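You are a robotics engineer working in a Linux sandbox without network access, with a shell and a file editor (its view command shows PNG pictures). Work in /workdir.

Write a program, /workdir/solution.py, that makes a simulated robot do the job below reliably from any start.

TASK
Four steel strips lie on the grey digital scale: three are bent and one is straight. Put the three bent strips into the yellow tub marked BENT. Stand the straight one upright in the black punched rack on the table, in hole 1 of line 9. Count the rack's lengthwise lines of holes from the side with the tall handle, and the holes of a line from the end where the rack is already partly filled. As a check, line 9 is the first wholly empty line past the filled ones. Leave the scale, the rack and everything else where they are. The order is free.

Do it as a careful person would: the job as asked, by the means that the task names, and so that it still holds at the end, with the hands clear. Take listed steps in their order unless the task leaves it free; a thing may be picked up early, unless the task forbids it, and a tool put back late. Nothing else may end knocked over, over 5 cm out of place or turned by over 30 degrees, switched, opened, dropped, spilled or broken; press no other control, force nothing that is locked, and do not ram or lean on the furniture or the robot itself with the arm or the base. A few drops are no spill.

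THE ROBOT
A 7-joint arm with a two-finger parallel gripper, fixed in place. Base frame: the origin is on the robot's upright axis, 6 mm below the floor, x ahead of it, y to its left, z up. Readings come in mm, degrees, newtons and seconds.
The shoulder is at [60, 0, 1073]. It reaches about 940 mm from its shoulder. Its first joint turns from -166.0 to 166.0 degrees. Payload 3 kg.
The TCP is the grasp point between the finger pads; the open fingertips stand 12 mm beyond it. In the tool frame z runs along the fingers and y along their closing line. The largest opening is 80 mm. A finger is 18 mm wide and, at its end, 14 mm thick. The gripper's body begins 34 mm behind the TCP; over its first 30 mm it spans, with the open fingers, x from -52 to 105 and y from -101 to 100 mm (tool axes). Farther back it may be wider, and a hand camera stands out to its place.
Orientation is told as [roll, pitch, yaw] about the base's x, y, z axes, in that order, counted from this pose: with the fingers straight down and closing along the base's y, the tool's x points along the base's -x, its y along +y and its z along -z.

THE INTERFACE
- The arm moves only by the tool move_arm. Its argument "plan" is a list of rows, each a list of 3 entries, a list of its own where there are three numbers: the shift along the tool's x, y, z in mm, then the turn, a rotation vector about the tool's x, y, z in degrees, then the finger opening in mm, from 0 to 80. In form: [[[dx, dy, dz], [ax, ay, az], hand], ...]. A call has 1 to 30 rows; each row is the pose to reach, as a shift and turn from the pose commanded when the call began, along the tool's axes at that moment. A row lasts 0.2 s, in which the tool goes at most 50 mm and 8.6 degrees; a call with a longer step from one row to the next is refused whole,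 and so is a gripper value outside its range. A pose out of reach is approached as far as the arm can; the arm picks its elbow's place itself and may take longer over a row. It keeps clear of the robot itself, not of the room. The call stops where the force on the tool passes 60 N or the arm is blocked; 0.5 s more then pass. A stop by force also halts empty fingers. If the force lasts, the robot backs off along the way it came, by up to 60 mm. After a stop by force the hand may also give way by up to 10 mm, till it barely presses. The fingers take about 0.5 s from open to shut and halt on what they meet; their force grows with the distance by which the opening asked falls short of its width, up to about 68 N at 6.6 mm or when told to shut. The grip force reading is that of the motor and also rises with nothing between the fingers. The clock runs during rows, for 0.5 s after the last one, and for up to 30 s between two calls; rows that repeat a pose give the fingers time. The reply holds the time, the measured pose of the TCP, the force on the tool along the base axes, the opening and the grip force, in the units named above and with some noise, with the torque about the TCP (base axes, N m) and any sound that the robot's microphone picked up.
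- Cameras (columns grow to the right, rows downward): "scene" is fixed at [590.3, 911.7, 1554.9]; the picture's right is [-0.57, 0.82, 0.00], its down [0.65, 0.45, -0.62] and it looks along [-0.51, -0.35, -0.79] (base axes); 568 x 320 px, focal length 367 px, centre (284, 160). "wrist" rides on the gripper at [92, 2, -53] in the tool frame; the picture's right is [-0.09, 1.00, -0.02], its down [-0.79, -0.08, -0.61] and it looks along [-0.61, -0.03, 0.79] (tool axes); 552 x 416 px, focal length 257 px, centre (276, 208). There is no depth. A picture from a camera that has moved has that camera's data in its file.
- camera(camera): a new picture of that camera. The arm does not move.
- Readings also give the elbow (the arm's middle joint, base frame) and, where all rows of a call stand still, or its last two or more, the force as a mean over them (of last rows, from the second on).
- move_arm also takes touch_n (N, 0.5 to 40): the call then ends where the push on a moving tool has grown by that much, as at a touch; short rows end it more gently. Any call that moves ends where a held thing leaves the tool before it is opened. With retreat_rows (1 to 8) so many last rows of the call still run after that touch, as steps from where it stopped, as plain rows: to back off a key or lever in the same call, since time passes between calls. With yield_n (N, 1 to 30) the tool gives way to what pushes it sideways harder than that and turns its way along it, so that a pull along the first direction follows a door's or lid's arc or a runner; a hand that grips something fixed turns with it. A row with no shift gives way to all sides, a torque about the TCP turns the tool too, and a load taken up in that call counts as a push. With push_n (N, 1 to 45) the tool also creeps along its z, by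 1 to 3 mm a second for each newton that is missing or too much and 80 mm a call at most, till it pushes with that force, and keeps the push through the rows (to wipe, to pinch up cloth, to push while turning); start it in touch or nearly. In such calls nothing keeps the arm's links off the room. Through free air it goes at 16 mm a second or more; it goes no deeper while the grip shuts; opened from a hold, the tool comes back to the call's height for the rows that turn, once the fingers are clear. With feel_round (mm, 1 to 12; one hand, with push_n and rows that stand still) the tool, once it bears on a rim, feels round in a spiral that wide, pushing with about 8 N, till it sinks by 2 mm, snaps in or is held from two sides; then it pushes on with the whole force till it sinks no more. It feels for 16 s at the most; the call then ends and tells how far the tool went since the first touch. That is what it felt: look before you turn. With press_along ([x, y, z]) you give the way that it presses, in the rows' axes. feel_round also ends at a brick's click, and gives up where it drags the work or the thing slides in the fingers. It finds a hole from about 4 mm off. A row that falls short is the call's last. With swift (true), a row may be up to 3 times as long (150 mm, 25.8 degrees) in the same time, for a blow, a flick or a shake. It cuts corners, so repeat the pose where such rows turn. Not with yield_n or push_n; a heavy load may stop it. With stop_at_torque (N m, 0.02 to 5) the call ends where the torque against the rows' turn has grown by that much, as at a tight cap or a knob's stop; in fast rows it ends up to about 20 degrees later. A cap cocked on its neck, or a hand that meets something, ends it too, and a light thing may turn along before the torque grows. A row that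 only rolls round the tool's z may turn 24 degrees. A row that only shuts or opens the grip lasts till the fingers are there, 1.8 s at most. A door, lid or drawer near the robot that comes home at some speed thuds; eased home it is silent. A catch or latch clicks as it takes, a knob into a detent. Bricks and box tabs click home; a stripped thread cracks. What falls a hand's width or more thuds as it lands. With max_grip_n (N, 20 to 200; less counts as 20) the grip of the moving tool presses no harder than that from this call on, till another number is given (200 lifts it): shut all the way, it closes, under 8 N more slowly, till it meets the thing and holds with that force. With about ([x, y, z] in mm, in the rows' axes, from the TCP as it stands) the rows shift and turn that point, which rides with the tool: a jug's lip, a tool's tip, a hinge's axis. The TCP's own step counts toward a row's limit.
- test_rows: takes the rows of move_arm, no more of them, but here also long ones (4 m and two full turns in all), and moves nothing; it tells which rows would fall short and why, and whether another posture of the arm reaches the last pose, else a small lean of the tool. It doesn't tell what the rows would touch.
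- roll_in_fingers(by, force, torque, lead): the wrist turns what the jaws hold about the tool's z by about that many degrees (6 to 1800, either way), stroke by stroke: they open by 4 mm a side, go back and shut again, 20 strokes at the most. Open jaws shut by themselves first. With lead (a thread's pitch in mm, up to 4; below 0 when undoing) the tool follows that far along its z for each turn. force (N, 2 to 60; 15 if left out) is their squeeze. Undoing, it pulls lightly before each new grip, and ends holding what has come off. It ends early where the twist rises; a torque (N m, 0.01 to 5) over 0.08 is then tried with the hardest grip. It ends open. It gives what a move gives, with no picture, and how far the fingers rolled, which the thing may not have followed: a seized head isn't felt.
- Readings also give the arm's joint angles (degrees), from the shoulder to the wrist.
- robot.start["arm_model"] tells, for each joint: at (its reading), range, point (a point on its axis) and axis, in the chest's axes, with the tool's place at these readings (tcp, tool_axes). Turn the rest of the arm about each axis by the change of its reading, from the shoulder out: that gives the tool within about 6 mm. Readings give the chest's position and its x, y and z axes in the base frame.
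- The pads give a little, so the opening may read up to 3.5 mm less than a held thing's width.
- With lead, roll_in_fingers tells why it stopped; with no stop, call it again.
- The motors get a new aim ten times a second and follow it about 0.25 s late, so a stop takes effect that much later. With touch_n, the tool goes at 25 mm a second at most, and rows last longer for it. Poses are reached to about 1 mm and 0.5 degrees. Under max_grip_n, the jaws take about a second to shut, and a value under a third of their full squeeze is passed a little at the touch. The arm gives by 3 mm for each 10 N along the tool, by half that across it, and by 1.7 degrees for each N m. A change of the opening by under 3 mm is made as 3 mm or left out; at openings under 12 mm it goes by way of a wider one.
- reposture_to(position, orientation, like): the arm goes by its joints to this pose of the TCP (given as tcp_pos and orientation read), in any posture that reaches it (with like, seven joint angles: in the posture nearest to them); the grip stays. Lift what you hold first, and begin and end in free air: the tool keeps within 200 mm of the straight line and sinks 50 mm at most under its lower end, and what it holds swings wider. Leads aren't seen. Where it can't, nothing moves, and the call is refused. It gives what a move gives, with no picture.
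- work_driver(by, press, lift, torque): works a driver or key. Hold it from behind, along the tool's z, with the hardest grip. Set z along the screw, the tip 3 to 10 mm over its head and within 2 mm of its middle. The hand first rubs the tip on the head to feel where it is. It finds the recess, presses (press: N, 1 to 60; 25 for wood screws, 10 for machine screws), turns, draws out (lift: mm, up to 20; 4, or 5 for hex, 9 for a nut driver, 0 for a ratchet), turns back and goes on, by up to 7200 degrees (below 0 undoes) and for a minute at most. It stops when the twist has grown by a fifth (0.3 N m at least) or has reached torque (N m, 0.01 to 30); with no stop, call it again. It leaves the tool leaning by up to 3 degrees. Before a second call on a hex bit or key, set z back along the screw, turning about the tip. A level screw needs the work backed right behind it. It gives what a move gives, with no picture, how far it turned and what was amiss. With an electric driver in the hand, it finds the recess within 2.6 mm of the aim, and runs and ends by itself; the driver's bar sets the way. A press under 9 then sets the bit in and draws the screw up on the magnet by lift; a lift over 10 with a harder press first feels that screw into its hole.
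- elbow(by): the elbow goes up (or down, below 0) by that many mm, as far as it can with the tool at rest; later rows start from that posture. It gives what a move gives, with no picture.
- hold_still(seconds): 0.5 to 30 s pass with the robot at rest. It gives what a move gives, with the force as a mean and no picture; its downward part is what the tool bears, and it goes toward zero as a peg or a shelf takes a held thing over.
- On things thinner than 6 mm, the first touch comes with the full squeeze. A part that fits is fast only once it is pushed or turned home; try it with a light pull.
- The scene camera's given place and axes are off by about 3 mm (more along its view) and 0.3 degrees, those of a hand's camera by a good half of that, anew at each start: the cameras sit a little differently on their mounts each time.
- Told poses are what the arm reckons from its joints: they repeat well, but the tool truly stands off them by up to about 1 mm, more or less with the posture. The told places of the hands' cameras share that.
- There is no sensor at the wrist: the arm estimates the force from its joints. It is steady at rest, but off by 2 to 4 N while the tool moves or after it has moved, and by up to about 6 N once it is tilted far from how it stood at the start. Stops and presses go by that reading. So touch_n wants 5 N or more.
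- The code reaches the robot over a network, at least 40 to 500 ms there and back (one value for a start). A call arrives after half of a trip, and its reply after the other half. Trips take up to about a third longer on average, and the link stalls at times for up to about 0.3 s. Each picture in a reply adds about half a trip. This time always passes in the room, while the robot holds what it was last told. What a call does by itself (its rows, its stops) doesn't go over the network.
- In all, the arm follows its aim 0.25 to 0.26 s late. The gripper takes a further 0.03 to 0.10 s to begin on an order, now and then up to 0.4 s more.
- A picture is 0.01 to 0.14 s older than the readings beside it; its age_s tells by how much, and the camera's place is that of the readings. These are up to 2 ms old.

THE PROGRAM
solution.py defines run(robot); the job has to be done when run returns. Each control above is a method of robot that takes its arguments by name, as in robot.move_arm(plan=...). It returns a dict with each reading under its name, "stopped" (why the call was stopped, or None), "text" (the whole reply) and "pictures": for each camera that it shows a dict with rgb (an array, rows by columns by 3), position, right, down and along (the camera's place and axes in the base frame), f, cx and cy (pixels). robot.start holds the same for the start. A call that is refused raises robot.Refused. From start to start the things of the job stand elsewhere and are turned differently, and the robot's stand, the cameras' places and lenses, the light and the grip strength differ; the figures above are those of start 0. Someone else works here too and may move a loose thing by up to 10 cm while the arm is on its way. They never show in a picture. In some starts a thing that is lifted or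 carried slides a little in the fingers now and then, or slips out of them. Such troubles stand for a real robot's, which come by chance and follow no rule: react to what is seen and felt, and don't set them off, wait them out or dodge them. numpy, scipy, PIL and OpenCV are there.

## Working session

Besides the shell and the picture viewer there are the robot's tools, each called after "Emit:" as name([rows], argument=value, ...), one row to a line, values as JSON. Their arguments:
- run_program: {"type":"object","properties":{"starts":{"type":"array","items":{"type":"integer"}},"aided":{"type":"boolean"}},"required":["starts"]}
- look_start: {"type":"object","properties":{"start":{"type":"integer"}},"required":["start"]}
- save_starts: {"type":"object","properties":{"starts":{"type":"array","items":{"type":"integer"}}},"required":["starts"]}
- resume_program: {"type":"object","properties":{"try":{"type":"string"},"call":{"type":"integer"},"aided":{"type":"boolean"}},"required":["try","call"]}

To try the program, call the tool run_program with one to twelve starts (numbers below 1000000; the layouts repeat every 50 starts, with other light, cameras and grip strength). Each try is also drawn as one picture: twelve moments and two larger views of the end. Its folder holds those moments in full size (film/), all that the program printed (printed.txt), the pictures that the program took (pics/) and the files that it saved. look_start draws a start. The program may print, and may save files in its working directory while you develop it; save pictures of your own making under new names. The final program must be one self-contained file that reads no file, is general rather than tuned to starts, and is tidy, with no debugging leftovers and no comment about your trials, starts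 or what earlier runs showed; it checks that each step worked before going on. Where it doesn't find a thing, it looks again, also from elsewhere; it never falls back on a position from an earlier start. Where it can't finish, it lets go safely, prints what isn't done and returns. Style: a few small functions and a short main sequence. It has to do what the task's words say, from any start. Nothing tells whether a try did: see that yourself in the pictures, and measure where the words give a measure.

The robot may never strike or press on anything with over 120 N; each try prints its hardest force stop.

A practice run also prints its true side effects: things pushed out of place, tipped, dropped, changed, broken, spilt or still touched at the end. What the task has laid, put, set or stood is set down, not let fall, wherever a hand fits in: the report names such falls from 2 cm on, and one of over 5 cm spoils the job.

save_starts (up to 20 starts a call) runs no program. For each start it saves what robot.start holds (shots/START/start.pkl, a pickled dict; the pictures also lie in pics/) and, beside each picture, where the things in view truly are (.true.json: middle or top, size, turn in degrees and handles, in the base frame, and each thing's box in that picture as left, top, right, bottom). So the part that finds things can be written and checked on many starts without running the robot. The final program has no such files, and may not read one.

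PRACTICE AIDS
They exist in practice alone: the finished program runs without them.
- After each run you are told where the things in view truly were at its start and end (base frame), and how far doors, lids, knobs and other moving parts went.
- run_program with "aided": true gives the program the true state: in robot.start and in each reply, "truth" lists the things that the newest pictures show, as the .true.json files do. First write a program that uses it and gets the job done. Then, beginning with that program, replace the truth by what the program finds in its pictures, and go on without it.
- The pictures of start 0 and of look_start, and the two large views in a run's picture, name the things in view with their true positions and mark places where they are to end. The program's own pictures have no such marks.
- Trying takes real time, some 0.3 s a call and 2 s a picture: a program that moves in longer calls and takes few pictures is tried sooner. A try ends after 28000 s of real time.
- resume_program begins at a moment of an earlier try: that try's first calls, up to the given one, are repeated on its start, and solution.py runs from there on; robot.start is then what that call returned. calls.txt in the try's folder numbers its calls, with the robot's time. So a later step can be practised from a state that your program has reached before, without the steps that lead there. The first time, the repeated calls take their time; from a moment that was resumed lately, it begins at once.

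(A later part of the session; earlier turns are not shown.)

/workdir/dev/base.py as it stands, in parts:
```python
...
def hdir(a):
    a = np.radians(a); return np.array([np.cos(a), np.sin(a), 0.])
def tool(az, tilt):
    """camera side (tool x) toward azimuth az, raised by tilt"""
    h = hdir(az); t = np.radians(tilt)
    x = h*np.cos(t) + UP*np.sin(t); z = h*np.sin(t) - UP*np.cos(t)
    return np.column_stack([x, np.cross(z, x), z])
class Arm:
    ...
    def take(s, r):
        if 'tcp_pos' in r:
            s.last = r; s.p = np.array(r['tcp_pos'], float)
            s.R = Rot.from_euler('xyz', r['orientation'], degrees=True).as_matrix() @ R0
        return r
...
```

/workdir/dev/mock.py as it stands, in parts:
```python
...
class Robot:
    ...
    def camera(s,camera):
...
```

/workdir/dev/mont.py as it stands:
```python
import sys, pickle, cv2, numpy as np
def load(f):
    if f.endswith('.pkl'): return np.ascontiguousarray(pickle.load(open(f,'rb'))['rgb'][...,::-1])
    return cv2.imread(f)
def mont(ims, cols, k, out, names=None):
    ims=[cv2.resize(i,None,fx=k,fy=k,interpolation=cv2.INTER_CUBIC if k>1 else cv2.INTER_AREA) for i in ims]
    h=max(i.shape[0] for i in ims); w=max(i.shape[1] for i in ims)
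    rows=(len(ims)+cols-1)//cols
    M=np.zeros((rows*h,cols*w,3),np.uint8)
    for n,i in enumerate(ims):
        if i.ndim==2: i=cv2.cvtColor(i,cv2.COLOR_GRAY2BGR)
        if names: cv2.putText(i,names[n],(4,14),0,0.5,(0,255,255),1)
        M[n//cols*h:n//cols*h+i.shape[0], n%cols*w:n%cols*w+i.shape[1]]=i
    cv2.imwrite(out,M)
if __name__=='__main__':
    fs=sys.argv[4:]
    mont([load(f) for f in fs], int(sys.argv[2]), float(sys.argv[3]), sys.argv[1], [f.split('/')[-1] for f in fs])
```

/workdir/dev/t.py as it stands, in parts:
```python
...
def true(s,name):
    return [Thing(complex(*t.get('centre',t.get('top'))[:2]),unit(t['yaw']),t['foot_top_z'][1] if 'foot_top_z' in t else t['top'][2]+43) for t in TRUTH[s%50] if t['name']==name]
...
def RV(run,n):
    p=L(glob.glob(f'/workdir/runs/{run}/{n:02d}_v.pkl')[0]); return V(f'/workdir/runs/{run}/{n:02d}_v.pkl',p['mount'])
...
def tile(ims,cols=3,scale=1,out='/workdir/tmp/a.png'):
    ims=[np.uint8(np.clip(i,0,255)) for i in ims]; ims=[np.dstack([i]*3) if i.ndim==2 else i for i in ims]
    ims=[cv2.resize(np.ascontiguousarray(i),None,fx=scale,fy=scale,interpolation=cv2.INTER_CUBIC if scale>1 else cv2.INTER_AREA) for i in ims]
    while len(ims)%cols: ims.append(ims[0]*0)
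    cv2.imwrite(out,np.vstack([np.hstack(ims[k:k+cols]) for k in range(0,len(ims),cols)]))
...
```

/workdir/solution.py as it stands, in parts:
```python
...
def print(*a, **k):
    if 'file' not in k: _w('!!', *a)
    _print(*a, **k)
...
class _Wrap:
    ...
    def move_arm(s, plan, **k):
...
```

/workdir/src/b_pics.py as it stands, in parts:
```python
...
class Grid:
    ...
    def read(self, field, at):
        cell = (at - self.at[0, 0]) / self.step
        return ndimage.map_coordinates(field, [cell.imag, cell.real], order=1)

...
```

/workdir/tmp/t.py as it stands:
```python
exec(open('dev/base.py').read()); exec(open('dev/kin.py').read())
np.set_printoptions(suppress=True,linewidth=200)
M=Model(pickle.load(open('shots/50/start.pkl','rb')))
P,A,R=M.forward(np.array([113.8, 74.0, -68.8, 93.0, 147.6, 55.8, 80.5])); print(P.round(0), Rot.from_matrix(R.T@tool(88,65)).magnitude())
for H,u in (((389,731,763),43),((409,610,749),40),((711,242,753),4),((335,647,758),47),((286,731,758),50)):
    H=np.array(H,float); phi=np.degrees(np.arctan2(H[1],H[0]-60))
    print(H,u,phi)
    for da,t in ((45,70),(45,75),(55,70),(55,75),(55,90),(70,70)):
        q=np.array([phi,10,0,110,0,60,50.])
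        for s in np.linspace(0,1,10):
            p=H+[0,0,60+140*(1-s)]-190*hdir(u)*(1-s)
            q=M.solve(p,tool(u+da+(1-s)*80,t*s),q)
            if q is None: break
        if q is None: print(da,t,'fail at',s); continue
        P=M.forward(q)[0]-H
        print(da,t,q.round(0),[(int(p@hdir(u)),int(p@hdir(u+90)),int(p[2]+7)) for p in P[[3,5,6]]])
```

Emit:
run_program(starts=[150,109,118,147], aided=true)

```text
start 150: the program ran to its end; ended at 901 s after 375 calls; force stops 0; side effects: bent was dropped, not set down; bent was dropped, not set down; bent strip was let fall 6 cm into its place; bent strip was let fall 5 cm into its place; picture: runs/011_start150/film.png
truly, at the start (base frame, mm): fallen strip middle [228.0, 667.0, 775.0], turned -36.0 degrees; next free hole in row nine top [389.0, 731.0, 763.0], turned 43.0 degrees; bent strip middle [330.0, 615.0, 775.0], turned -55.0 degrees; reject tub middle [51.0, 777.0, 781.0], turned 136.0 degrees; bent strip middle [172.0, 605.0, 775.0], turned -2.0 degrees; bent strip middle [284.0, 557.0, 775.0], turned 15.0 degrees
truly, at the end (base frame, mm): fallen strip middle [346.0, 652.0, 788.0], turned -53.0 degrees; next free hole in row nine top [389.0, 731.0, 763.0], turned 43.0 degrees; bent strip middle [136.0, 720.0, 757.0], turned -21.0 degrees; reject tub middle [51.0, 777.0, 781.0], turned 136.0 degrees; bent strip middle [127.0, 707.0, 757.0], turned -42.0 degrees; steel strip middle [374.0, 746.0, 795.0], turned -47.0 degrees; steel strip middle [373.0, 755.0, 795.0], turned -103.0 degrees; steel strip middle [386.0, 754.0, 795.0], turned 11.0 degrees; steel strip middle [362.0, 758.0, 795.0], turned -102.0 degrees; steel strip middle [396.0, 752.0, 795.0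], turned -104.0 degrees; steel strip middle [392.0, 762.0, 795.0], turned -169.0 degrees; steel strip middle [381.0, 766.0, 795.0], turned -47.0 degrees; steel strip middle [370.0, 769.0, 795.0], turned 133.0 degrees; steel strip middle [407.0, 760.0, 795.0], turned 11.0 degrees; steel strip middle [359.0, 772.0, 795.0], turned 133.0 degrees; steel strip middle [349.0, 775.0, 795.0], turned -104.0 degrees
truly, parts that move: digital scale tare button slides from 0 (shut) to 2 (open) mm: -0 at the start, -0 to -0 on the way, -0 at the end
inject 0 17 of 64
Starting a step afresh: the strip slipped out of the fingers.
inject 1 42 of 65
Starting a step afresh: the strip slipped out of the fingers.
Starting a step afresh: the fingers shut on nothing.
Starting a step afresh: the fingers shut on nothing.
Starting a step afresh: the fingers shut on nothing.
Starting a step afresh: the fingers shut on nothing.
Starting a step afresh: the fingers shut on nothing.
Starting a step afresh: the fingers shut on nothing.
Starting a step afresh: the fingers shut on nothing.
Starting a step afresh: the fingers shut on nothing.
inject 3 12 of 90
Starting a step afresh: the strip slipped out of the fingers.
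Starting a step afresh: no straight strip is found.
Starting a step afresh: no straight strip is found.
Starting a step afresh: no straight strip is found.
Starting a step afresh: no straight strip is found.
Starting a step afresh: no straight strip is found.
Starting a step afresh: no straight strip is found.
Starting a step afresh: no straight strip is found.
Starting a step afresh: no straight strip is found.
Starting a step afresh: no straight strip is found.
Starting a step afresh: no straight strip is found.
Not done: only 1 of the 3 bent strips are known to be in the tub.
Not done: the straight strip isn't known to stand in hole 1 of line 9.
end 1 False (388.2+731.2j) 806.0 touch 1.13|touch 0.3|touch 0.0|touch 1.9|touch 1.8|touch 1.9|touch 2.1|touch 1.9|touch 1.8|touch 2.11|touch -8.1|touch -0.05 1149

start 109: the program ran to its end; ended at 1006 s after 437 calls; force stops 1, the hardest at 60 N; side effects: bent was dropped, not set down; bent strip was let fall 5 cm into its place; picture: runs/011_start109/film.png
truly, at the start (base frame, mm): fallen strip middle [192.0, 616.0, 770.0], turned -31.0 degrees; next free hole in row nine top [286.0, 731.0, 758.0], turned 50.0 degrees; bent strip middle [202.0, 644.0, 770.0], turned -29.0 degrees; reject tub middle [-4.0, 722.0, 776.0], turned 43.0 degrees; bent strip middle [111.0, 642.0, 770.0], turned -48.0 degrees; bent strip middle [202.0, 523.0, 770.0], turned 179.0 degrees; digital scale middle [152.0, 597.0, 760.0], turned -129.0 degrees; digital scale tare button middle [50.0, 608.0, 771.0], slid to -0.0 (shut 0.0, open 2.0)
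truly, at the end (base frame, mm): fallen strip middle [285.0, 675.0, 752.0], turned -104.0 degrees; next free hole in row nine top [286.0, 731.0, 758.0], turned 50.0 degrees; bent strip middle [1.0, 713.0, 756.0], turned -39.0 degrees; reject tub middle [-7.0, 725.0, 776.0], turned 42.0 degrees; bent strip middle [-20.0, 707.0, 756.0], turned -37.0 degrees; steel strip middle [270.0, 745.0, 790.0], turned -40.0 degrees; steel strip middle [281.0, 754.0, 790.0], turned 18.0 degrees; steel strip middle [268.0, 753.0, 790.0], turned -96.0 degrees; steel strip middle [291.0, 754.0, 790.0], turned -98.0 degrees; steel strip middle [256.0, 755.0, 790.0], turned -96.0 degrees; steel strip middle [286.0, 763.0, 790.0], turned -162.0 degrees; steel strip middle [275.0, 766.0, 790.0], turned -40.0 degrees; steel strip middle [263.0, 767.0, 790.0], turned 140.0 degrees; steel strip middle [301.0, 763.0, 790.0], turned 18.0 degrees; steel strip middle [252.0, 768.0, 790.0], turned 140.0 degrees; steel strip middle [286.0, 775.0, 790.0], turned 18.0 degrees
truly, parts that move: digital scale tare button slides from 0 (shut) to 2 (open) mm: -0 at the start, -0 to -0 on the way, -0 at the end
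inject 0 41 of 35
Starting a step afresh: the strip slipped out of the fingers.
inject 1 12 of 35
Starting a step afresh: the strip slipped out of the fingers.
Starting a step afresh: the fingers shut on nothing.
Starting a step afresh: the fingers shut on nothing.
Starting a step afresh: the fingers shut on nothing.
Starting a step afresh: the fingers shut on nothing.
Starting a step afresh: no bent strip is found.
Starting a step afresh: no bent strip is found.
Starting a step afresh: no bent strip is found.
Starting a step afresh: no bent strip is found.
inject 3 60 of 92
Starting a step afresh: the strip slipped out of the fingers.
Starting a step afresh: the fingers shut on nothing.
Starting a step afresh: the fingers shut on nothing.
Starting a step afresh: the fingers shut on nothing.
Starting a step afresh: the fingers shut on nothing.
Starting a step afresh: the fingers shut on nothing.
Starting a step afresh: the fingers shut on nothing.
Starting a step afresh: the fingers shut on nothing.
Starting a step afresh: the strip slipped out of the fingers.
Starting a step afresh: the fingers shut on nothing.
Starting a step afresh: no straight strip is found.
Not done: only 1 of the 3 bent strips are known to be in the tub.
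Not done: the straight strip isn't known to stand in hole 1 of line 9.
end 1 False (286.7+731j) 800.8 touch 1.66|touch 0.1|touch -0.3|touch 17.51|touch 17.71|touch 17.71|touch 17.61|touch -0.45|touch 1.6|touch 1.61|touch 1.51|touch 1.41|touch 1.71|touch 1.51|touch 1.51|touch 1.51|touch 1.5 1253

start 118: the program ran to its end; ended at 421 s after 241 calls; force stops 0; side effects: bent strip was let fall 4 cm into its place; picture: runs/011_start118/film.png
truly, at the start (base frame, mm): fallen strip middle [227.0, 560.0, 771.0], turned 132.0 degrees; next free hole in row nine top [345.0, 738.0, 759.0], turned 46.0 degrees; reject tub middle [65.0, 745.0, 777.0], turned 47.0 degrees; bent strip middle [162.0, 644.0, 771.0], turned -79.0 degrees; digital scale middle [204.0, 619.0, 761.0], turned -125.0 degrees
truly, at the end (base frame, mm): fallen strip middle [227.0, 560.0, 771.0], turned 132.0 degrees; next free hole in row nine top [345.0, 738.0, 759.0], turned 46.0 degrees; bent strip middle [122.0, 695.0, 769.0], turned -178.0 degrees; reject tub middle [92.0, 766.0, 777.0], turned 31.0 degrees; bent strip middle [97.0, 693.0, 753.0], turned -128.0 degrees; bent strip middle [80.0, 714.0, 757.0], turned 22.0 degrees; digital scale tare button middle [102.0, 624.0, 771.0], slid to -0.0 (shut 0.0, open 2.0); digital scale middle [204.0, 619.0, 761.0], turned -126.0 degrees; steel strip middle [248.0, 734.0, 757.0], turned 169.0 degrees; steel strip middle [243.0, 754.0, 766.0], turned 162.0 degrees; steel strip middle [255.0, 730.0, 753.0], turned 166.0 degrees; steel strip middle [254.0, 750.0, 764.0], turned -171.0 degrees; steel strip middle [255.0, 736.0, 755.0], turned 179.0 degrees; steel strip middle [229.0, 761.0, 753.0], turned -170.0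 degrees; steel strip middle [255.0, 750.0, 762.0], turned -174.0 degrees; steel strip middle [246.0, 751.0, 757.0], turned -161.0 degrees
truly, parts that move: digital scale tare button slides from 0 (shut) to 2 (open) mm: -0 at the start, -0 to -0 on the way, -0 at the end
inject 0 1 of 24
Starting a step afresh: the strip slipped out of the fingers.
inject 1 9 of 26
Starting a step afresh: the strip slipped out of the fingers.
Starting a step afresh: a move ended early (the hand presses on something).
Starting a step afresh: the arm falls short of a pose.
Starting a step afresh: the strip isn't seen where it lay.
Starting a step afresh: the strip isn't seen where it lay.
Starting a step afresh: the strip isn't seen where it lay.
Starting a step afresh: a move ended early (the hand presses on something).
Starting a step afresh: the arm falls short of a pose.
Starting a step afresh: the arm falls short of a pose.
Starting a step afresh: the arm falls short of a pose.
Starting a step afresh: the arm falls short of a pose.
Starting a step afresh: the arm falls short of a pose.
Starting a step afresh: the arm falls short of a pose.
Starting a step afresh: the arm falls short of a pose.
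Starting a step afresh: the arm falls short of a pose.
Starting a step afresh: the arm falls short of a pose.
Starting a step afresh: the arm falls short of a pose.
Starting a step afresh: the arm falls short of a pose.
Starting a step afresh: the arm falls short of a pose.
Starting a step afresh: the arm falls short of a pose.
Starting a step afresh: the arm falls short of a pose.
Not done: only 1 of the 3 bent strips are known to be in the tub.
Not done: the straight strip isn't known to stand in hole 1 of line 9.
end 1 False (345.6+737.6j) 801.5 touch 2.65|touch 0.1|touch -0.1 472

start 147: the program ran to its end; ended at 777 s after 368 calls; force stops 0; side effects: bent strip was let fall 4 cm into its place; picture: runs/011_start147/film.png
truly, at the start (base frame, mm): fallen strip middle [135.0, 500.0, 771.0], turned 51.0 degrees; next free hole in row nine top [319.0, 684.0, 759.0], turned 50.0 degrees; bent strip middle [162.0, 455.0, 771.0], turned -96.0 degrees; reject tub middle [-2.0, 674.0, 777.0], turned 124.0 degrees; bent strip middle [174.0, 611.0, 771.0], turned -82.0 degrees; bent strip middle [227.0, 538.0, 771.0], turned -104.0 degrees; digital scale middle [175.0, 533.0, 761.0], turned -131.0 degrees; steel strip middle [273.0, 634.0, 755.0], turned -169.0 degrees; steel strip middle [272.0, 641.0, 757.0], turned -176.0 degrees; steel strip middle [268.0, 642.0, 753.0], turned 162.0 degrees; steel strip middle [264.0, 644.0, 755.0], turned -165.0 degrees; steel strip middle [229.0, 669.0, 753.0], turned 170.0 degrees; steel strip middle [222.0, 673.0, 757.0], turned 173.0 degrees; steel strip middle [237.0, 690.0, 757.0], turned 167.0 degrees; steel strip middle [226.0, 689.0, 755.0], turned 179.0 degrees; digital scale tare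 button middle [74.0, 548.0, 771.0], slid to -0.0 (shut 0.0, open 2.0)
truly, at the end (base frame, mm): fallen strip middle [286.0, 606.0, 784.0], turned 98.0 degrees; next free hole in row nine top [319.0, 684.0, 759.0], turned 50.0 degrees; bent strip middle [-1.0, 674.0, 757.0], turned 35.0 degrees; reject tub middle [-3.0, 674.0, 777.0], turned 123.0 degrees; bent strip middle [14.0, 652.0, 757.0], turned 34.0 degrees; steel strip middle [302.0, 697.0, 791.0], turned -40.0 degrees; steel strip middle [314.0, 707.0, 791.0], turned 17.0 degrees; steel strip middle [300.0, 706.0, 791.0], turned -97.0 degrees; steel strip middle [324.0, 706.0, 791.0], turned -98.0 degrees; steel strip middle [289.0, 708.0, 791.0], turned -96.0 degrees; steel strip middle [319.0, 715.0, 791.0], turned -162.0 degrees; steel strip middle [308.0, 718.0, 791.0], turned -40.0 degrees; steel strip middle [333.0, 715.0, 791.0], turned 17.0 degrees; steel strip middle [296.0, 720.0, 791.0], turned 140.0 degrees; steel strip middle [318.0, 728.0, 791.0], turned 18.0 degrees; steel strip middle [284.0, 721.0, 791.0], turned 140.0 degrees
truly, parts that move: digital scale tare button slides from 0 (shut) to 2 (open) mm: -0 at the start, -0 to -0 on the way, -0 at the end
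inject 0 18 of 34
Starting a step afresh: the strip slipped out of the fingers.
Starting a step afresh: the strip isn't seen where it lay.
inject 1 -2 of 33
Starting a step afresh: the strip slipped out of the fingers.
Starting a step afresh: the fingers shut on nothing.
Starting a step afresh: a move ended early (the hand presses on something).
Starting a step afresh: the fingers shut on nothing.
Starting a step afresh: the fingers shut on nothing.
Starting a step afresh: the strip isn't seen where it lay.
Starting a step afresh: no bent strip is found.
Starting a step afresh: no bent strip is found.
inject 3 42 of 116
Starting a step afresh: the strip slipped out of the fingers.
Starting a step afresh: no straight strip is found.
Starting a step afresh: no straight strip is found.
Starting a step afresh: no straight strip is found.
Starting a step afresh: no straight strip is found.
Starting a step afresh: no straight strip is found.
Starting a step afresh: no straight strip is found.
Starting a step afresh: no straight strip is found.
Starting a step afresh: no straight strip is found.
Starting a step afresh: no straight strip is found.
Starting a step afresh: no straight strip is found.
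Not done: only 2 of the 3 bent strips are known to be in the tub.
Not done: the straight strip isn't known to stand in hole 1 of line 9.
end 2 False (318.7+684j) 801.8 touch 1.36|touch -0.1|touch 0.2|touch 17.8|touch -0.2|touch 18.0|touch 18.3|touch 0.15 1096
```

```bash
cd /workdir; for s in 150 109; do echo == $s; grep -E 'grasp|T err|grip 0|inject' runs/011_start$s/log.txt | sed 's/q \[.*\] t/t/; s/stopped in row/stop/; s/: the force.*//' | cut -c1-140 | awk '/inject/{p=1} p' | ( [ $s = 150 ] && sed -n '12,34p' || tail -22); done
```

```text
== 150
!! inject 1 42 of 65
go [50.6, 777.2, 822.7, 319.1, 0.0] 8  err [76.0, -65.6, 4.4] F [0.8, -0.2, 1.6] w 0.0 t 133.4 injected
   grasp 1.15 2.2 137.34 690.79 -57.63 0.0 20.0
go [137.3, 690.8, 764.7, 302.4, 0.0] 20 T err [-0.1, 0.7, 5.9] F [0.6, 0.3, 2.5] w 19.9 t 179.9 stop 19
go [137.3, 690.8, 764.7, 302.4, 0.0] 4 T err [0.1, 1.0, 5.9] F [0.7, 0.5, 3.1] w 19.9 t 181.3 stop 3
   grip 0.0 0.0 137.3 691.8 770.7
   grasp 1.44 2.1 154.42 712.78 -24.89 0.0 20.0
go [154.4, 712.8, 764.7, 335.1, 0.0] 20 T err [-0.2, 0.2, 6.0] F [-0.7, 1.1, 0.3] w 19.7 t 230.8 stop 18
go [154.4, 712.8, 764.7, 335.1, 0.0] 5 T err [0.1, 0.9, 5.8] F [-0.8, 1.4, 2.0] w 19.7 t 232.4 stop 4
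   grip 0.0 0.0 154.5 712.3 770.9
   grasp 1.88 2.2 154.11 710.77 -24.95 0.0 20.0
go [154.1, 710.8, 764.7, 335.0, 0.0] 20 T err [0.4, 0.3, 5.9] F [-0.5, -0.4, 1.6] w 20.2 t 283.4 stop 20
go [154.1, 710.8, 764.7, 335.0, 0.0] 4 T err [-0.1, -0.3, 5.9] F [0.7, 0.4, 1.5] w 20.2 t 284.9 stop 4
   grip 0.0 0.0 154.0 710.6 770.8
   grasp 1.62 2.27 138.82 692.96 -58.68 0.0 15.0
go [138.8, 693.0, 764.7, 301.3, 0.0] 21 T err [-0.5, 0.6, 5.8] F [0.6, 0.6, 0.4] w 14.9 t 333.8 stop 20
go [138.8, 693.0, 764.7, 301.3, 0.0] 4 T err [-0.6, -0.3, 6.1] F [0.8, 0.1, 0.9] w 14.9 t 335.3 stop 3
   grip 0.0 0.0 138.1 692.8 770.9
   grasp 1.71 2.2 153.29 711.2 -24.86 0.0 20.0
go [153.3, 711.2, 764.7, 335.1, 0.0] 21 T err [0.0, 0.7, 6.1] F [-0.9, 0.8, 1.9] w 20.2 t 387.3 stop 21
go [153.3, 711.2, 764.7, 335.1, 0.0] 5 T err [-0.1, -0.4, 5.9] F [-0.5, 1.8, 0.5] w 20.2 t 388.8 stop 4
   grip 0.0 0.0 154.3 710.3 771.1
   grasp 1.9 2.1 138.73 694.97 -51.73 0.0 20.0
== 109
go [280.2, 659.5, 761.7, 418.6, 18.0] 4 T err [0.4, 0.1, 5.7] F [0.7, -0.9, 0.3] w 20.5 t 753.5 stop 3
   grip 0.0 0.0 280.6 659.5 767.6
   grasp -4.48 0.0 278.93 641.46 -104.0 -20.0 20.0
   grasp 4.91 3.0 281.84 653.11 61.0 18.0 20.0
go [284.2, 657.3, 761.7, 421.0, 18.0] 21 T err [-0.3, -0.0, 5.5] F [-0.4, -0.1, 1.3] w 20.2 t 810.7 stop 21
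go [284.2, 657.3, 761.7, 421.0, 18.0] 4 T err [-0.3, -0.2, 5.5] F [0.1, -0.4, 1.3] w 20.2 t 812.0 stop 3
   grip 0.0 0.0 283.9 657.0 767.6
   grasp -4.48 0.0 282.01 641.31 -102.7 -20.0 20.0
   grasp 4.91 3.0 284.65 653.01 62.3 18.0 20.0
go [286.9, 657.3, 761.7, 422.3, 18.0] 20 T err [-0.2, -0.1, 5.6] F [1.2, -0.7, -0.6] w 19.9 t 869.8 stop 19
go [286.9, 657.3, 761.7, 422.3, 18.0] 4 T err [-0.4, -0.3, 5.5] F [0.0, -1.6, -0.8] w 19.9 t 871.1 stop 3
   grip 0.0 0.0 286.8 656.9 767.6
   grasp -4.48 0.0 281.87 641.49 -102.86 -20.0 20.0
   grasp 4.91 3.67 282.76 645.39 62.14 18.0 20.0
go [285.0, 649.7, 761.7, 422.1, 18.0] 21 T err [-0.1, -0.1, 5.5] F [-1.4, -1.7, 3.2] w 19.6 t 927.2 stop 20
go [285.0, 649.7, 761.7, 422.1, 18.0] 4 T err [-0.2, -0.2, 5.5] F [0.2, -2.0, 0.7] w 19.6 t 928.5 stop 3
   grip 0.0 2.0 285.8 649.5 767.6
   grasp -4.48 0.0 282.07 642.18 -103.34 -20.0 20.0
   grasp 2.7 1.6 286.78 653.39 -103.34 0.0 20.0
go [286.8, 653.4, 759.5, 256.7, 0.0] 20 T err [0.5, 0.7, 5.5] F [1.3, -0.1, 1.1] w 20.4 t 979.8 stop 18
go [286.8, 653.4, 759.5, 256.7, 0.0] 4 T err [0.7, 0.8, 5.5] F [-1.3, 0.3, 2.5] w 20.4 t 981.2 stop 3
   grip 0.0 0.0 287.5 654.2 765.3
```

```bash
cd /workdir && for s in 118 147; do echo == $s; grep -E -A0 'grasp|T err|grip 0|!!|strips .*@' runs/011_start$s/log.txt | sed 's/q \[.*\] t/t/; s/stopped in row/stop/; s/: the force.*//' | cut -c1-130 | awk '/inject/{p=1} p' | head -34; done; grep -B4 -A6 -m2 'presses on' runs/011_start118/log.txt | cut -c1-150;  grep -B3 -A2 -m2 'presses on' runs/011_start147/log.txt | cut -c1-150
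```

```text
== 118
!! inject 0 1 of 24
--
!! Starting a step afresh: the strip slipped out of the fingers.
--
   strips S0.58@226+560j B0.57@219+639j B0.42@153+643j B0.29@132+695j
   grasp 5.87 0.0 219.82 638.41 -121.06 0.0 20.0
--
go [219.8, 638.4, 759.4, 238.9, 0.0] 21 T err [-0.5, 0.2, 22.1] F [1.4, 0.4, 0.9] w 20.1 t 73.1 stop 8
go [219.8, 638.4, 759.4, 238.9, 0.0] 15 T err [-0.5, 0.1, 22.1] F [1.3, 0.1, 1.2] w 20.1 t 74.4 stop 3
--
   grip 0.0 6.8 219.3 638.5 781.5
--
go [44.5, 725.2, 774.5, 317.1, 0.0] 11 T err [-0.5, 0.3, -0.6] F [0.1, -0.4, 0.2] w 6.7 t 86.8 
--
   strips S0.56@227+558j B0.43@153+643j B0.31@131+696j
   grasp 4.52 0.0 155.18 643.41 -80.26 0.0 20.0
--
go [155.2, 643.4, 759.5, 279.7, 0.0] 20 T err [-0.2, -0.1, 21.9] F [0.0, -0.7, 0.4] w 20.1 t 109.2 stop 8
go [155.2, 643.4, 759.5, 279.7, 0.0] 15 T err [-0.1, -0.1, 21.9] F [0.0, -0.1, 0.6] w 20.1 t 110.3 stop 2
--
   grip 0.0 8.4 155.1 643.3 781.5
--
!! inject 1 9 of 26
--
!! Starting a step afresh: the strip slipped out of the fingers.
--
   strips S0.55@226+560j S0.26@132+697j B0.21@128+689j
--
   strips B0.42@91+698j
--
   strips B0.57@46+724j
   strips B0.42@94+693j
   grasp -18.28 4.18 86.19 672.68 76.01 35.0 15.0
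--
== 147
!! inject 0 18 of 34
--
!! Starting a step afresh: the strip slipped out of the fingers.
--
   strips S0.86@136+500j B0.60@158+456j B0.55@220+540j
   grasp 6.17 0.0 159.22 456.35 -97.03 0.0 20.0
--
!! Starting a step afresh: the strip isn't seen where it lay.
--
   strips S0.86@136+500j B0.61@158+457j B0.57@220+540j
   grasp 5.22 0.0 221.51 539.79 -102.82 0.0 20.0
--
go [221.5, 539.8, 760.5, 257.2, 0.0] 20 T err [-0.3, 0.1, 21.9] F [0.1, 0.1, -0.1] w 20.2 t 80.7 stop 8
go [221.5, 539.8, 760.5, 257.2, 0.0] 15 T err [-0.3, 0.0, 21.9] F [0.3, 0.0, 0.0] w 20.2 t 81.8 stop 3
--
   grip 0.0 6.7 221.2 539.9 782.5
--
go [15.3, 649.2, 775.5, 393.8, 0.0] 11 T err [0.1, 0.3, -0.7] F [0.4, 0.8, 0.2] w 6.7 t 95.3 
--
   strips S0.85@136+500j B0.58@158+457j
   grasp 4.07 0.1 157.01 456.75 -96.66 0.0 20.0
--
go [157.0, 456.8, 760.5, 263.3, 0.0] 21 T err [0.2, -0.1, 22.2] F [0.8, -0.1, 1.8] w 20.2 t 121.2 stop 8
go [157.0, 456.8, 760.5, 263.3, 0.0] 15 T err [0.3, -0.1, 22.2] F [0.6, 0.4, 1.4] w 20.2 t 122.2 stop 2
--
   grip 0.0 6.1 157.1 456.7 782.7
--
!! inject 1 -2 of 33
--
!! Starting a step afresh: the strip slipped out of the fingers.
--
   strips S0.86@136+500j B0.32@86+592j
--
   strips B0.48@81+616j S0.29@85+602j
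go [86.3, 673.2, 851.5, 436.0, 35.0] 5  err [-0.1, -0.1, -0.2] F [-0.1, 0.6, -0.1] w 14.6 q [58, 38, 26, 109, -94, 15, -92] t 161.7 
snap 26 189
   hover 0.59 6.76
go [86.3, 673.2, 792.5, 436.0, 35.0] 4  err [0.3, 2.4, 19.2] F [4.4, -3.6, 38.0] w 14.1 q [60, 44, 25, 105, -105, 14, -83] t 163.7 
!! Starting a step afresh: a move ended early (the hand presses on something).
go [86.6, 675.6, 843.0, 274.5, 36.0] 22  err [-1.8, -3.5, -21.2] F [1.1, -1.5, 1.1] w 14.6 q [87, 80, 20, 24, -30, 113, -15] t 169.0 
go [86.2, 674.8, 867.1, 127.6, 36.3] 22  err [-1.3, -5.6, -44.8] F [-0.1, -0.4, 0.2] w 14.6 q [88, 77, 9, 29, -17, 111, -13] t 170.4 
go [86.2, 674.2, 868.8, 121.0, 36.3] 22  err [-1.9, -6.6, -45.4] F [1.0, -0.7, 0.1] w 14.6 q [88, 78, 7, 28, -14, 112, -10] t 171.3 
go [86.1, 673.9, 869.0, 120.2, 36.2] 22  err [-1.7, -8.5, -44.8] F [1.2, -0.4, 0.3] w 14.6 q [88, 77, 8, 28, -13, 112, -7] t 172.2 
go [86.2, 673.7, 870.9, 113.6, 36.2] 22  err [0.1, -0.0, -0.0] F [-0.8, -0.4, 0.3] w 14.6 q [85, 32, 6, 112, 74, 11, 85] t 177.5 
go [86.6, 675.6, 881.5, 76.1, 36.0] 5  err [-0.4, -0.4, -1.4] F [0.4, 0.1, -0.3] w 14.6 q [123, 38, -29, 111, 84, 5, 119] t 179.3 
--
snap 54 409
   hover 0.47 1.13
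go [89.3, 671.5, 792.5, 78.1, 35.0] 4  err [0.8, -0.7, 58.7] F [0.3, 0.3, -0.2] w 14.8 q [120, 41, -26, 109, 88, 2, 120] t 340.6 
go [89.3, 671.5, 792.5, 78.1, 35.0] 4  err [-0.8, 2.5, 12.1] F [-1.4, -2.9, 23.9] w 14.8 q [118, 48, -24, 101, 108, 1, 101] t 342.3 
!! Starting a step afresh: a move ended early (the hand presses on something).
go [88.5, 674.0, 881.5, 78.1, 36.6] 4  err [0.4, 0.1, -12.2] F [-0.1, -0.4, -0.6] w 14.8 q [88, 42, 11, 91, 127, -22, 61] t 345.0 
go [88.5, 674.0, 881.5, 78.1, 36.6] 1  err [-1.2, -0.7, -0.3] F [-0.3, -0.6, 0.6] w 14.8 q [90, 39, 8, 93, 127, -19, 63] t 346.0 
go [241.6, 638.0, 932.1, 197.8, 16.0] 17  err [-112.2, 25.7, -35.5] F [-0.4, 0.2, 1.5] w 80.0 q [57, 49, 35, 77, 164, -33, -23] t 347.9 
go [241.6, 638.0, 932.1, 197.8, 16.0] 12  err [-112.1, 24.6, -34.7] F [0.2, 0.8, 0.6] w 80.0 q [57, 49, 35, 78, 164, -33, -23] t 348.8 
go [241.6, 638.0, 932.1, 197.8, 16.0] 12  err [-111.7, 23.7, -34.4] F [1.1, 0.5, -0.6] w 80.0 q [56, 49, 36, 78, 164, -33, -24] t 349.7 
go [241.6, 638.0, 932.1, 197.8, 16.0] 12  err [-111.6, 23.8, -33.2] F [0.0, 0.3, -0.5] w 80.0 q [56, 49, 36, 78, 163, -33, -25] t 350.5 
snap 43 330
   hover 0.51 0.44
go [98.7, 632.7, 793.4, 208.2, 35.0] 4  err [7.0, 5.1, 13.1] F [8.2, 3.1, 27.3] w 14.5 q [62, 51, 22, 85, 11, 68, 45] t 255.7 
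!! Starting a step afresh: a move ended early (the hand presses on something).
go [105.7, 637.8, 882.4, 207.6, 34.8] 4  err [-7.8, -3.8, -13.6] F [-0.8, 0.7, 0.5] w 14.7 q [62, 45, 23, 86, 11, 74, 48] t 258.0 
go [105.7, 637.8, 882.4, 207.6, 34.8] 1  err [1.0, -0.3, 0.2] F [0.1, 1.1, 0.3] w 14.7 q [61, 44, 23, 86, 12, 75, 48] t 259.0 
```

```bash
cd /workdir && python3 - <<'E'
exec(open('/workdir/dev/t.py').read())
ims=[]
for r,k in (('011_start150',5),('011_start109',5),('011_start147',5),('011_start118',6)):
    N=len(glob.glob(f'/workdir/runs/{r}/*_v.pkl')); ims.append(RV(r,N-k).rgb[...,::-1])
tile(ims,2,1.3)
E
```

```text
(no output)
```

View /workdir/tmp/a.png

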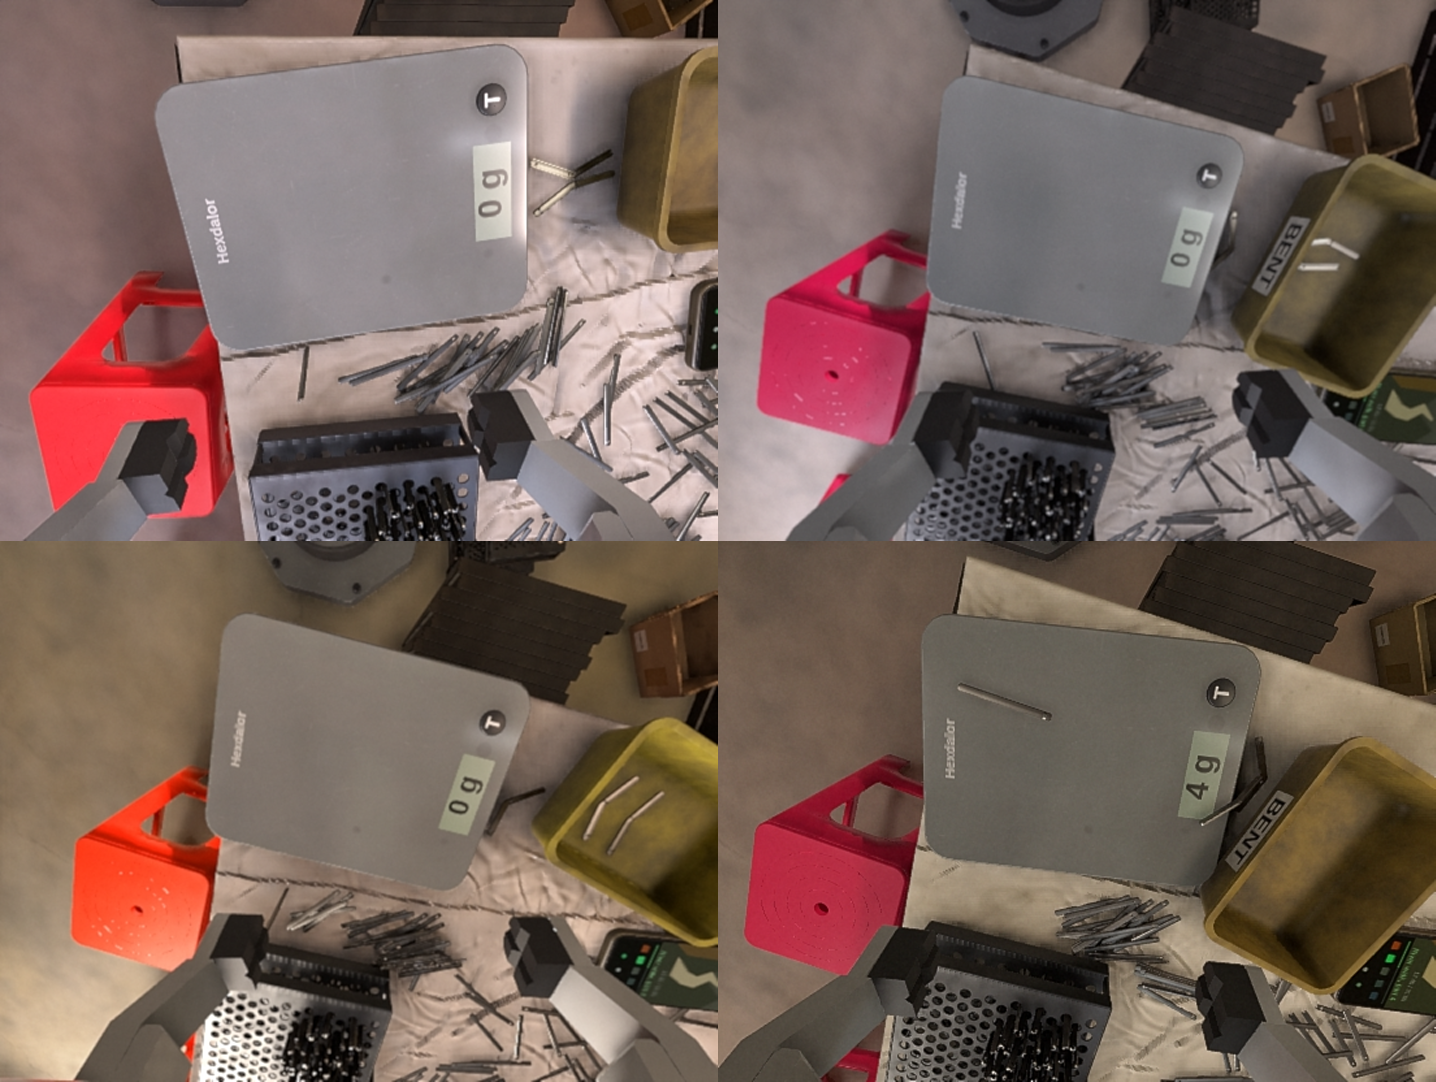

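```bash
cd /workdir && grep -n -A3 'inject 0' runs/011_start150/log.txt | cut -c1-170; awk '$2>44 && $2<60' runs/011_start150/calls.txt | tr '\n' ';'; awk '$2>84 && $2<92' runs/010_start154/calls.txt | tr '\n' ';'
cat > dev/e3.py <<'E'
def run(robot):
    a = Arm(robot); a.mid = 300
    def go(p, az, tilt=0, hand=None, **k):
        import io, contextlib
        with contextlib.redirect_stdout(io.StringIO()): return a.go(p, tool(az, tilt), hand, **k)
    def still(hand, n, **k):
        a.hand = hand; r = a.take(robot.move_arm(plan=[[[0,0,0],[0,0,0],float(hand)]]*n, **k)); print('  still', k, hand, a.p, r['wrist_force'], r['gripper_width'], (r['stopped'] or '')[:40]); return r
    go(a.p + [0, 0, 60], 319, 0, 20)
    def strips(): return [(t['centre'], t['yaw'], t['foot_top_z']) for t in robot.camera(camera='wrist')['truth'] if t['name'] == 'bent strip']
    S = min(strips(), key=lambda s: s[0][2]); print(S)
    for xy, z in (((242, 613), 774), ((152, 715), 756)):
        if z == 756: xy = np.array(S[0][:2]) + 4 * hdir(S[1] - 90)[:2]
        az = (S[1] - 319 + 90) % 180 - 90 + 319
        go([*xy, 850], az); go([*xy, z + 22], az); go([*xy, z + 6], az, step=1.5, touch_n=5); print('touch', a.p[2] - z, a.last['wrist_force'], a.last['wrist_torque'])
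        for f in (8, 16, 30): still(20, 8, push_n=f)
        if z == 756:
            go([*xy, z + 22], az); go([*xy, z + 6], az, step=1.5, touch_n=5)
            for f in (6, 12, 20, 30):
                still(20, 6, push_n=f); r = still(0, 4, push_n=f)
                go([*xy, z + 30], az); print('lifted', a.last['gripper_width'], strips())
                go([*xy, z + 17], az); still(20, 3); go([*xy, z + 6], az, step=1.5, touch_n=5)
        go([*xy, 850], az)
E
cat dev/base.py dev/e3.py > solution.py
```

```text
50:!! inject 0 17 of 64
51-go [47.6, 773.1, 822.5, 319.5, 0.0] 8  err [95.3, -81.2, 6.0] F [-0.1, 2.4, 1.3] w 0.0 q [91, 44, -9, 91, 9, 46, -61] t 55.6 injected
52-!! Starting a step afresh: the strip slipped out of the fingers.
53-   grip 14.0 13.9 142.9 691.9 828.5
23 45.2 s move_arm;24 46.6 s move_arm;25 48.3 s move_arm;26 49.9 s move_arm;27 52.0 s move_arm;28 54.0 s move_arm;29 55.6 s move_arm;30 57.1 s move_arm;31 58.7 s move_arm;47 85.0 s move_arm;48 87.0 s move_arm;49 88.5 s move_arm;50 90.0 s move_arm;
```

Emit:
resume_program(try="011_start150", call=30, aided=true)

```text
start 150: the simulator could not run this start; take another
```

```bash
cd /workdir; ls runs | tail -5
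```

```text
010_start154
011_start109
011_start118
011_start147
011_start150
```

```bash
cd /workdir && cat > dev/e3.py <<'E'
def run(robot):
    a = Arm(robot); a.mid = 260
    def go(p, az, tilt=0, hand=None, **k):
        import io, contextlib
        with contextlib.redirect_stdout(io.StringIO()): return a.go(p, tool(az, tilt), hand, **k)
    def still(hand, n, **k):
        a.hand = hand; r = a.take(robot.move_arm(plan=[[[0,0,0],[0,0,0],float(hand)]]*n, **k))
        if k: print('  still', k, hand, a.p, r['wrist_force'][2], r['gripper_width'], (r['stopped'] or '')[:40])
        return r
    def strip():
        S = min([t for t in robot.camera(camera='wrist')['truth'] if t['name'] == 'fallen strip'], key=lambda t: t['centre'][2]); print('  strip', S['centre'], S['yaw'], S['tilt']); return np.array(S['centre'][:2]), (S['yaw'] - 230 + 90) % 180 - 90 + 230
    T, Z = 746, 764
    go([513, 253, 860], 278, 0, 20); xy, az = strip()
    go([*xy, Z + 22], az); go([*xy, Z + 6], az, step=1.5, touch_n=5); print('touch scale', a.p[2] - Z)
    for f in (8, 20): still(20, 8, push_n=f)
    go([*xy, Z + 18], az); go([*xy, Z + 6], az, step=1.5, touch_n=5); still(0, 3); go([*xy, 830], az)
    xy, az = np.array([628., 205]), 280
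    go([*xy, 830], az); go([*xy, T + 18], az, step=4, touch_n=8); print('laid', a.p[2] - T); still(20, 3); go([*xy, 830], az); strip()
    xy, az = np.array([475., 398]), 190
    go([*xy, 840], az); go([*xy, T + 30], az, step=4, touch_n=8); go([*xy, T + 6], az, step=1.5, touch_n=5); print('touch near tub', a.p[2] - T, a.last['wrist_torque']); go([*xy, 840], az)
    go([628, 205, 840], 280)
    for tilt, f in ((0, 0), (0, 8), (0, 16), (0, 30), (18, 0), (18, 8), (18, 20), (-18, 0), (-18, 12), (35, 0)):
        xy, az = strip(); t = np.radians(abs(tilt)); h = 12 * np.cos(t) + 9 * np.sin(t)
        go([*xy, 830], az, tilt); go([*xy, T + h + 25], az, tilt); go([*xy, T + h - 5], az, tilt, step=1.5, touch_n=5); print('touch', tilt, f, round(a.p[2] - T - h, 1), a.last['wrist_torque'])
        if f: still(20, 8, push_n=f); print('  torque', a.last['wrist_torque']); still(0, 4, push_n=f)
        else: still(0, 3)
        w = a.last['gripper_width']; go([*xy, T + h + 25], az, tilt); print('  width', w, 'lifted', a.last['gripper_width'])
        go([*xy, T + h + 6], az, tilt); still(20, 3); go([*xy, 830], az, tilt); go([*xy, 830], az, 0)
E
cat dev/base.py dev/e3.py > solution.py; python3 -c "
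import json
for t in json.load(open('/workdir/shots/27/pics/000_scene.true.json'))['things'][:9]: print(t)" | cut -c1-200
```

```text
{'name': 'fallen strip', 'centre': [513.0, 253.0, 765.0], 'size': [64.0, 5.0, 2.0], 'yaw': -82.0, 'tilt': 0, 'foot_top_z': [764.0, 766.0], 'box': [266, 188, 288, 205]}
{'name': 'next free hole in row nine', 'top': [711.0, 242.0, 753.0], 'size': [8.0, 8.0], 'yaw': 4.0}
{'name': 'bent strip', 'centre': [517.0, 191.0, 765.0], 'size': [61.0, 12.0, 2.0], 'yaw': 46.0, 'tilt': 0, 'foot_top_z': [764.0, 766.0], 'box': [285, 181, 310, 186]}
{'name': 'reject tub', 'centre': [469.0, 504.0, 771.0], 'size': [150.0, 105.0, 50.0], 'yaw': 96.0, 'tilt': 0, 'foot_top_z': [746.0, 796.0], 'box': [137, 224, 233, 311]}
{'name': 'bent strip', 'centre': [468.0, 253.0, 765.0], 'size': [58.0, 18.0, 2.0], 'yaw': 26.0, 'tilt': 0, 'foot_top_z': [764.0, 766.0], 'box': [277, 205, 300, 216]}
{'name': 'bent strip', 'centre': [586.0, 273.0, 765.0], 'size': [61.0, 14.0, 2.0], 'yaw': 18.0, 'tilt': 0, 'foot_top_z': [764.0, 766.0], 'box': [241, 176, 262, 188]}
{'name': 'digital scale', 'centre': [522.0, 268.0, 755.0], 'size': [170.0, 220.0, 18.0], 'yaw': -164.0, 'tilt': 0, 'foot_top_z': [746.0, 764.0], 'box': [213, 157, 324, 248]}
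{'name': 'digital scale tare button', 'centre': [445.0, 335.0, 765.0], 'handles': [[445.0, 335.0, 766.0]], 'moves': 'slides', 'axis': [0.0, 0.0, -1.0], 'now': -0.0, 'shut_open': [0.0, 2.0], 'box': [26
{'name': 'steel strip', 'centre': [636.0, 304.0, 752.0], 'size': [64.0, 5.0, 2.0], 'yaw': 127.0, 'tilt': 5, 'foot_top_z': [748.0, 755.0], 'box': [225, 169, 236, 187]}
```

```bash
cd /workdir && sed -i 's/(S\[.yaw.\] - 230 + 90) % 180 - 90 + 230/(S["yaw"] - 290 + 90) % 180 - 90 + 290/; s/np.array(\[628., 205\]), 280/np.array([577., 432]), 325/; s/go(\[628, 205, 840\], 280)/go([577, 432, 840], 325)/; s/np.array(\[475., 398\]), 190/np.array([478., 402]), 190/' dev/e3.py && sed -i 's/    go(\[\*xy, 840\], az); go(\[\*xy, T + 30\]/    go([*xy, 840], az, 0, 0); go([*xy, T + 30]/; s/go(\[577, 432, 840\], 325)/go([577, 432, 840], 325, 0, 20)/' dev/e3.py && cat dev/base.py dev/e3.py > solution.py && python3 -m py_compile solution.py && tail -12 dev/e3.py | cut -c1-150
```

```text
    xy, az = np.array([577., 432]), 325
    go([*xy, 830], az); go([*xy, T + 18], az, step=4, touch_n=8); print('laid', a.p[2] - T); still(20, 3); go([*xy, 830], az); strip()
    xy, az = np.array([478., 402]), 190
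    go([*xy, 840], az, 0, 0); go([*xy, T + 30], az, step=4, touch_n=8); go([*xy, T + 6], az, step=1.5, touch_n=5); print('touch near tub', a.p[2] - T,
    go([577, 432, 840], 325, 0, 20)
    for tilt, f in ((0, 0), (0, 8), (0, 16), (0, 30), (18, 0), (18, 8), (18, 20), (-18, 0), (-18, 12), (35, 0)):
        xy, az = strip(); t = np.radians(abs(tilt)); h = 12 * np.cos(t) + 9 * np.sin(t)
        go([*xy, 830], az, tilt); go([*xy, T + h + 25], az, tilt); go([*xy, T + h - 5], az, tilt, step=1.5, touch_n=5); print('touch', tilt, f, round(
        if f: still(20, 8, push_n=f); print('  torque', a.last['wrist_torque']); still(0, 4, push_n=f)
        else: still(0, 3)
        w = a.last['gripper_width']; go([*xy, T + h + 25], az, tilt); print('  width', w, 'lifted', a.last['gripper_width'])
        go([*xy, T + h + 6], az, tilt); still(20, 3); go([*xy, 830], az, tilt); go([*xy, 830], az, 0)
```

Emit:
run_program(starts=[27], aided=true)

```text
start 27: the program ran to its end; ended at 244 s after 126 calls; force stops 1, the hardest at 182 N; side effects: reject tub hangs over the edge; picture: runs/013_start27/film.png
truly, at the start (base frame, mm): fallen strip middle [513.0, 253.0, 765.0], turned -82.0 degrees; next free hole in row nine top [711.0, 242.0, 753.0], turned 4.0 degrees; bent strip middle [517.0, 191.0, 765.0], turned 46.0 degrees; reject tub middle [469.0, 504.0, 771.0], turned 96.0 degrees; bent strip middle [468.0, 253.0, 765.0], turned 26.0 degrees; bent strip middle [586.0, 273.0, 765.0], turned 18.0 degrees; digital scale middle [522.0, 268.0, 755.0], turned -164.0 degrees; digital scale tare button middle [445.0, 335.0, 765.0], slid to -0.0 (shut 0.0, open 2.0); steel strip middle [636.0, 304.0, 752.0], turned 127.0 degrees; steel strip middle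 [638.0, 296.0, 747.0], turned 124.0 degrees; steel strip middle [642.0, 301.0, 748.0], turned 137.0 degrees; steel strip middle [651.0, 312.0, 751.0], turned 132.0 degrees; steel strip middle [646.0, 318.0, 750.0], turned 158.0 degrees; steel strip middle [648.0, 314.0, 748.0], turned 125.0 degrees; steel strip middle [661.0, 307.0, 752.0], turned 125.0 degrees; steel strip middle [724.0, 261.0, 785.0], turned -28.0 degrees
truly, at the end (base frame, mm): fallen strip middle [580.0, 442.0, 747.0], turned -42.0 degrees; bent strip middle [517.0, 191.0, 765.0], turned 46.0 degrees; reject tub middle [425.0, 507.0, 771.0], turned 78.0 degrees; bent strip middle [468.0, 253.0, 765.0], turned 26.0 degrees; bent strip middle [586.0, 273.0, 765.0], turned 18.0 degrees; steel strip middle [622.0, 408.0, 747.0], turned 177.0 degrees; steel strip middle [676.0, 456.0, 747.0], turned 51.0 degrees; steel strip middle [660.0, 371.0, 747.0], turned 153.0 degrees; steel strip middle [693.0, 474.0, 749.0], turned 60.0 degrees; steel strip middle [646.0, 341.0, 749.0], turned 137.0 degrees; steel strip middle [639.0, 337.0, 747.0], turned 148.0 degrees; steel strip middle [665.0, 549.0, 747.0], turned -91.0 degrees; steel strip middle [698.0, 527.0, 747.0], turned 56.0 degrees; steel strip middle [692.0, 536.0, 747.0], turned 56.0 degrees; steel strip middle [711.0, 514.0, 748.0], turned 40.0 degrees; mobile phone middle [597.0, 591.0, 751.0], turned 12.0 degrees
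truly, parts that move: digital scale tare button slides from 0 (shut) to 2 (open) mm: -0 at the start, -0 to -0 on the way, -0 at the end
  strip [513.0, 253.0, 765.0] -82.0 0
touch scale 11.899999999999977
  still {'push_n': 8} 20 [513.5 253.3 775.7] 6.8 20.2 
  still {'push_n': 20} 20 [513.5 253.3 775.7] 18.8 20.2 
laid 17.700000000000045
  strip [577.0, 433.0, 748.0] -35.0 3
touch near tub 15.299999999999955 [-0.21, -0.24, -0.1]
  strip [577.0, 433.0, 748.0] -35.0 3
touch 0 0 1.4 [-0.09, -0.09, 0.07]
  width 3.6 lifted 3.6
  strip [577.0, 434.0, 747.0] -35.0 0
touch 0 8 1.4 [0.05, 0.05, 0.04]
  still {'push_n': 8} 20 [577.  434.9 759.3] 7.5 19.9 
  torque [0.04, 0.18, -0.01]
  still {'push_n': 8} 0 [577.7 435.4 759.6] 7.0 0.0 
  width 0.0 lifted 0.0
  strip [577.0, 434.0, 747.0] -35.0 0
touch 0 16 1.7 [0.05, -0.33, -0.04]
  still {'push_n': 16} 20 [577.2 433.7 759.5] 17.3 20.4 
  torque [-0.14, -0.06, -0.04]
  still {'push_n': 16} 0 [578.8 435.4 759.6] 15.9 0.0 
  width 0.0 lifted 0.0
  strip [577.0, 433.0, 747.0] -35.0 0
touch 0 30 1.7 [-0.13, -0.26, -0.01]
  still {'push_n': 30} 20 [576.6 433.6 759.5] 29.6 19.7 
  torque [-0.07, -0.06, 0.09]
  still {'push_n': 30} 0 [581.4 436.8 759.9] 3.3 0.0 stopped in row 1: the force on the tool 
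  width 0.0 lifted 0.0
  strip [585.0, 442.0, 747.0] -38.0 0
touch 18 0 8.1 [0.1, -0.06, -0.08]
  width 0.0 lifted 0.0
  strip [585.0, 442.0, 747.0] -38.0 0
touch 18 8 8.2 [0.01, -0.26, -0.1]
  still {'push_n': 8} 20 [587.4 441.7 766.4] 7.0 19.9 
  torque [-0.01, 0.27, -0.11]
  still {'push_n': 8} 0 [587.6 441.4 766.3] 7.8 0.0 
  width 0.0 lifted 0.0
  strip [585.0, 442.0, 747.0] -38.0 0
touch 18 20 8.1 [0.05, -0.14, -0.05]
  still {'push_n': 20} 20 [592.5 442.3 761.7] 18.7 19.7 
  torque [-0.23, 0.01, -0.21]
  still {'push_n': 20} 0 [590.7 440.8 761.5] 20.3 0.0 
  width 0.0 lifted 0.0
  strip [584.0, 442.0, 747.0] -38.0 0
touch -18 0 1.1 [0.14, -0.14, -0.03]
  width 0.0 lifted 0.0
  strip [584.0, 443.0, 747.0] -42.0 0
touch -18 12 1.4 [0.14, -0.2, -0.04]
  still {'push_n': 12} 20 [584.8 443.1 761.5] 12.3 20.2 
  torque [0.02, -0.17, -0.09]
  still {'push_n': 12} 0 [585.3 443.9 761.5] 11.2 0.0 
  width 0.0 lifted 0.0
  strip [581.0, 441.0, 747.0] -42.0 0
touch 35 0 26.5 [0.01, -0.07, -0.13]
  width 0.0 lifted 0.0
```

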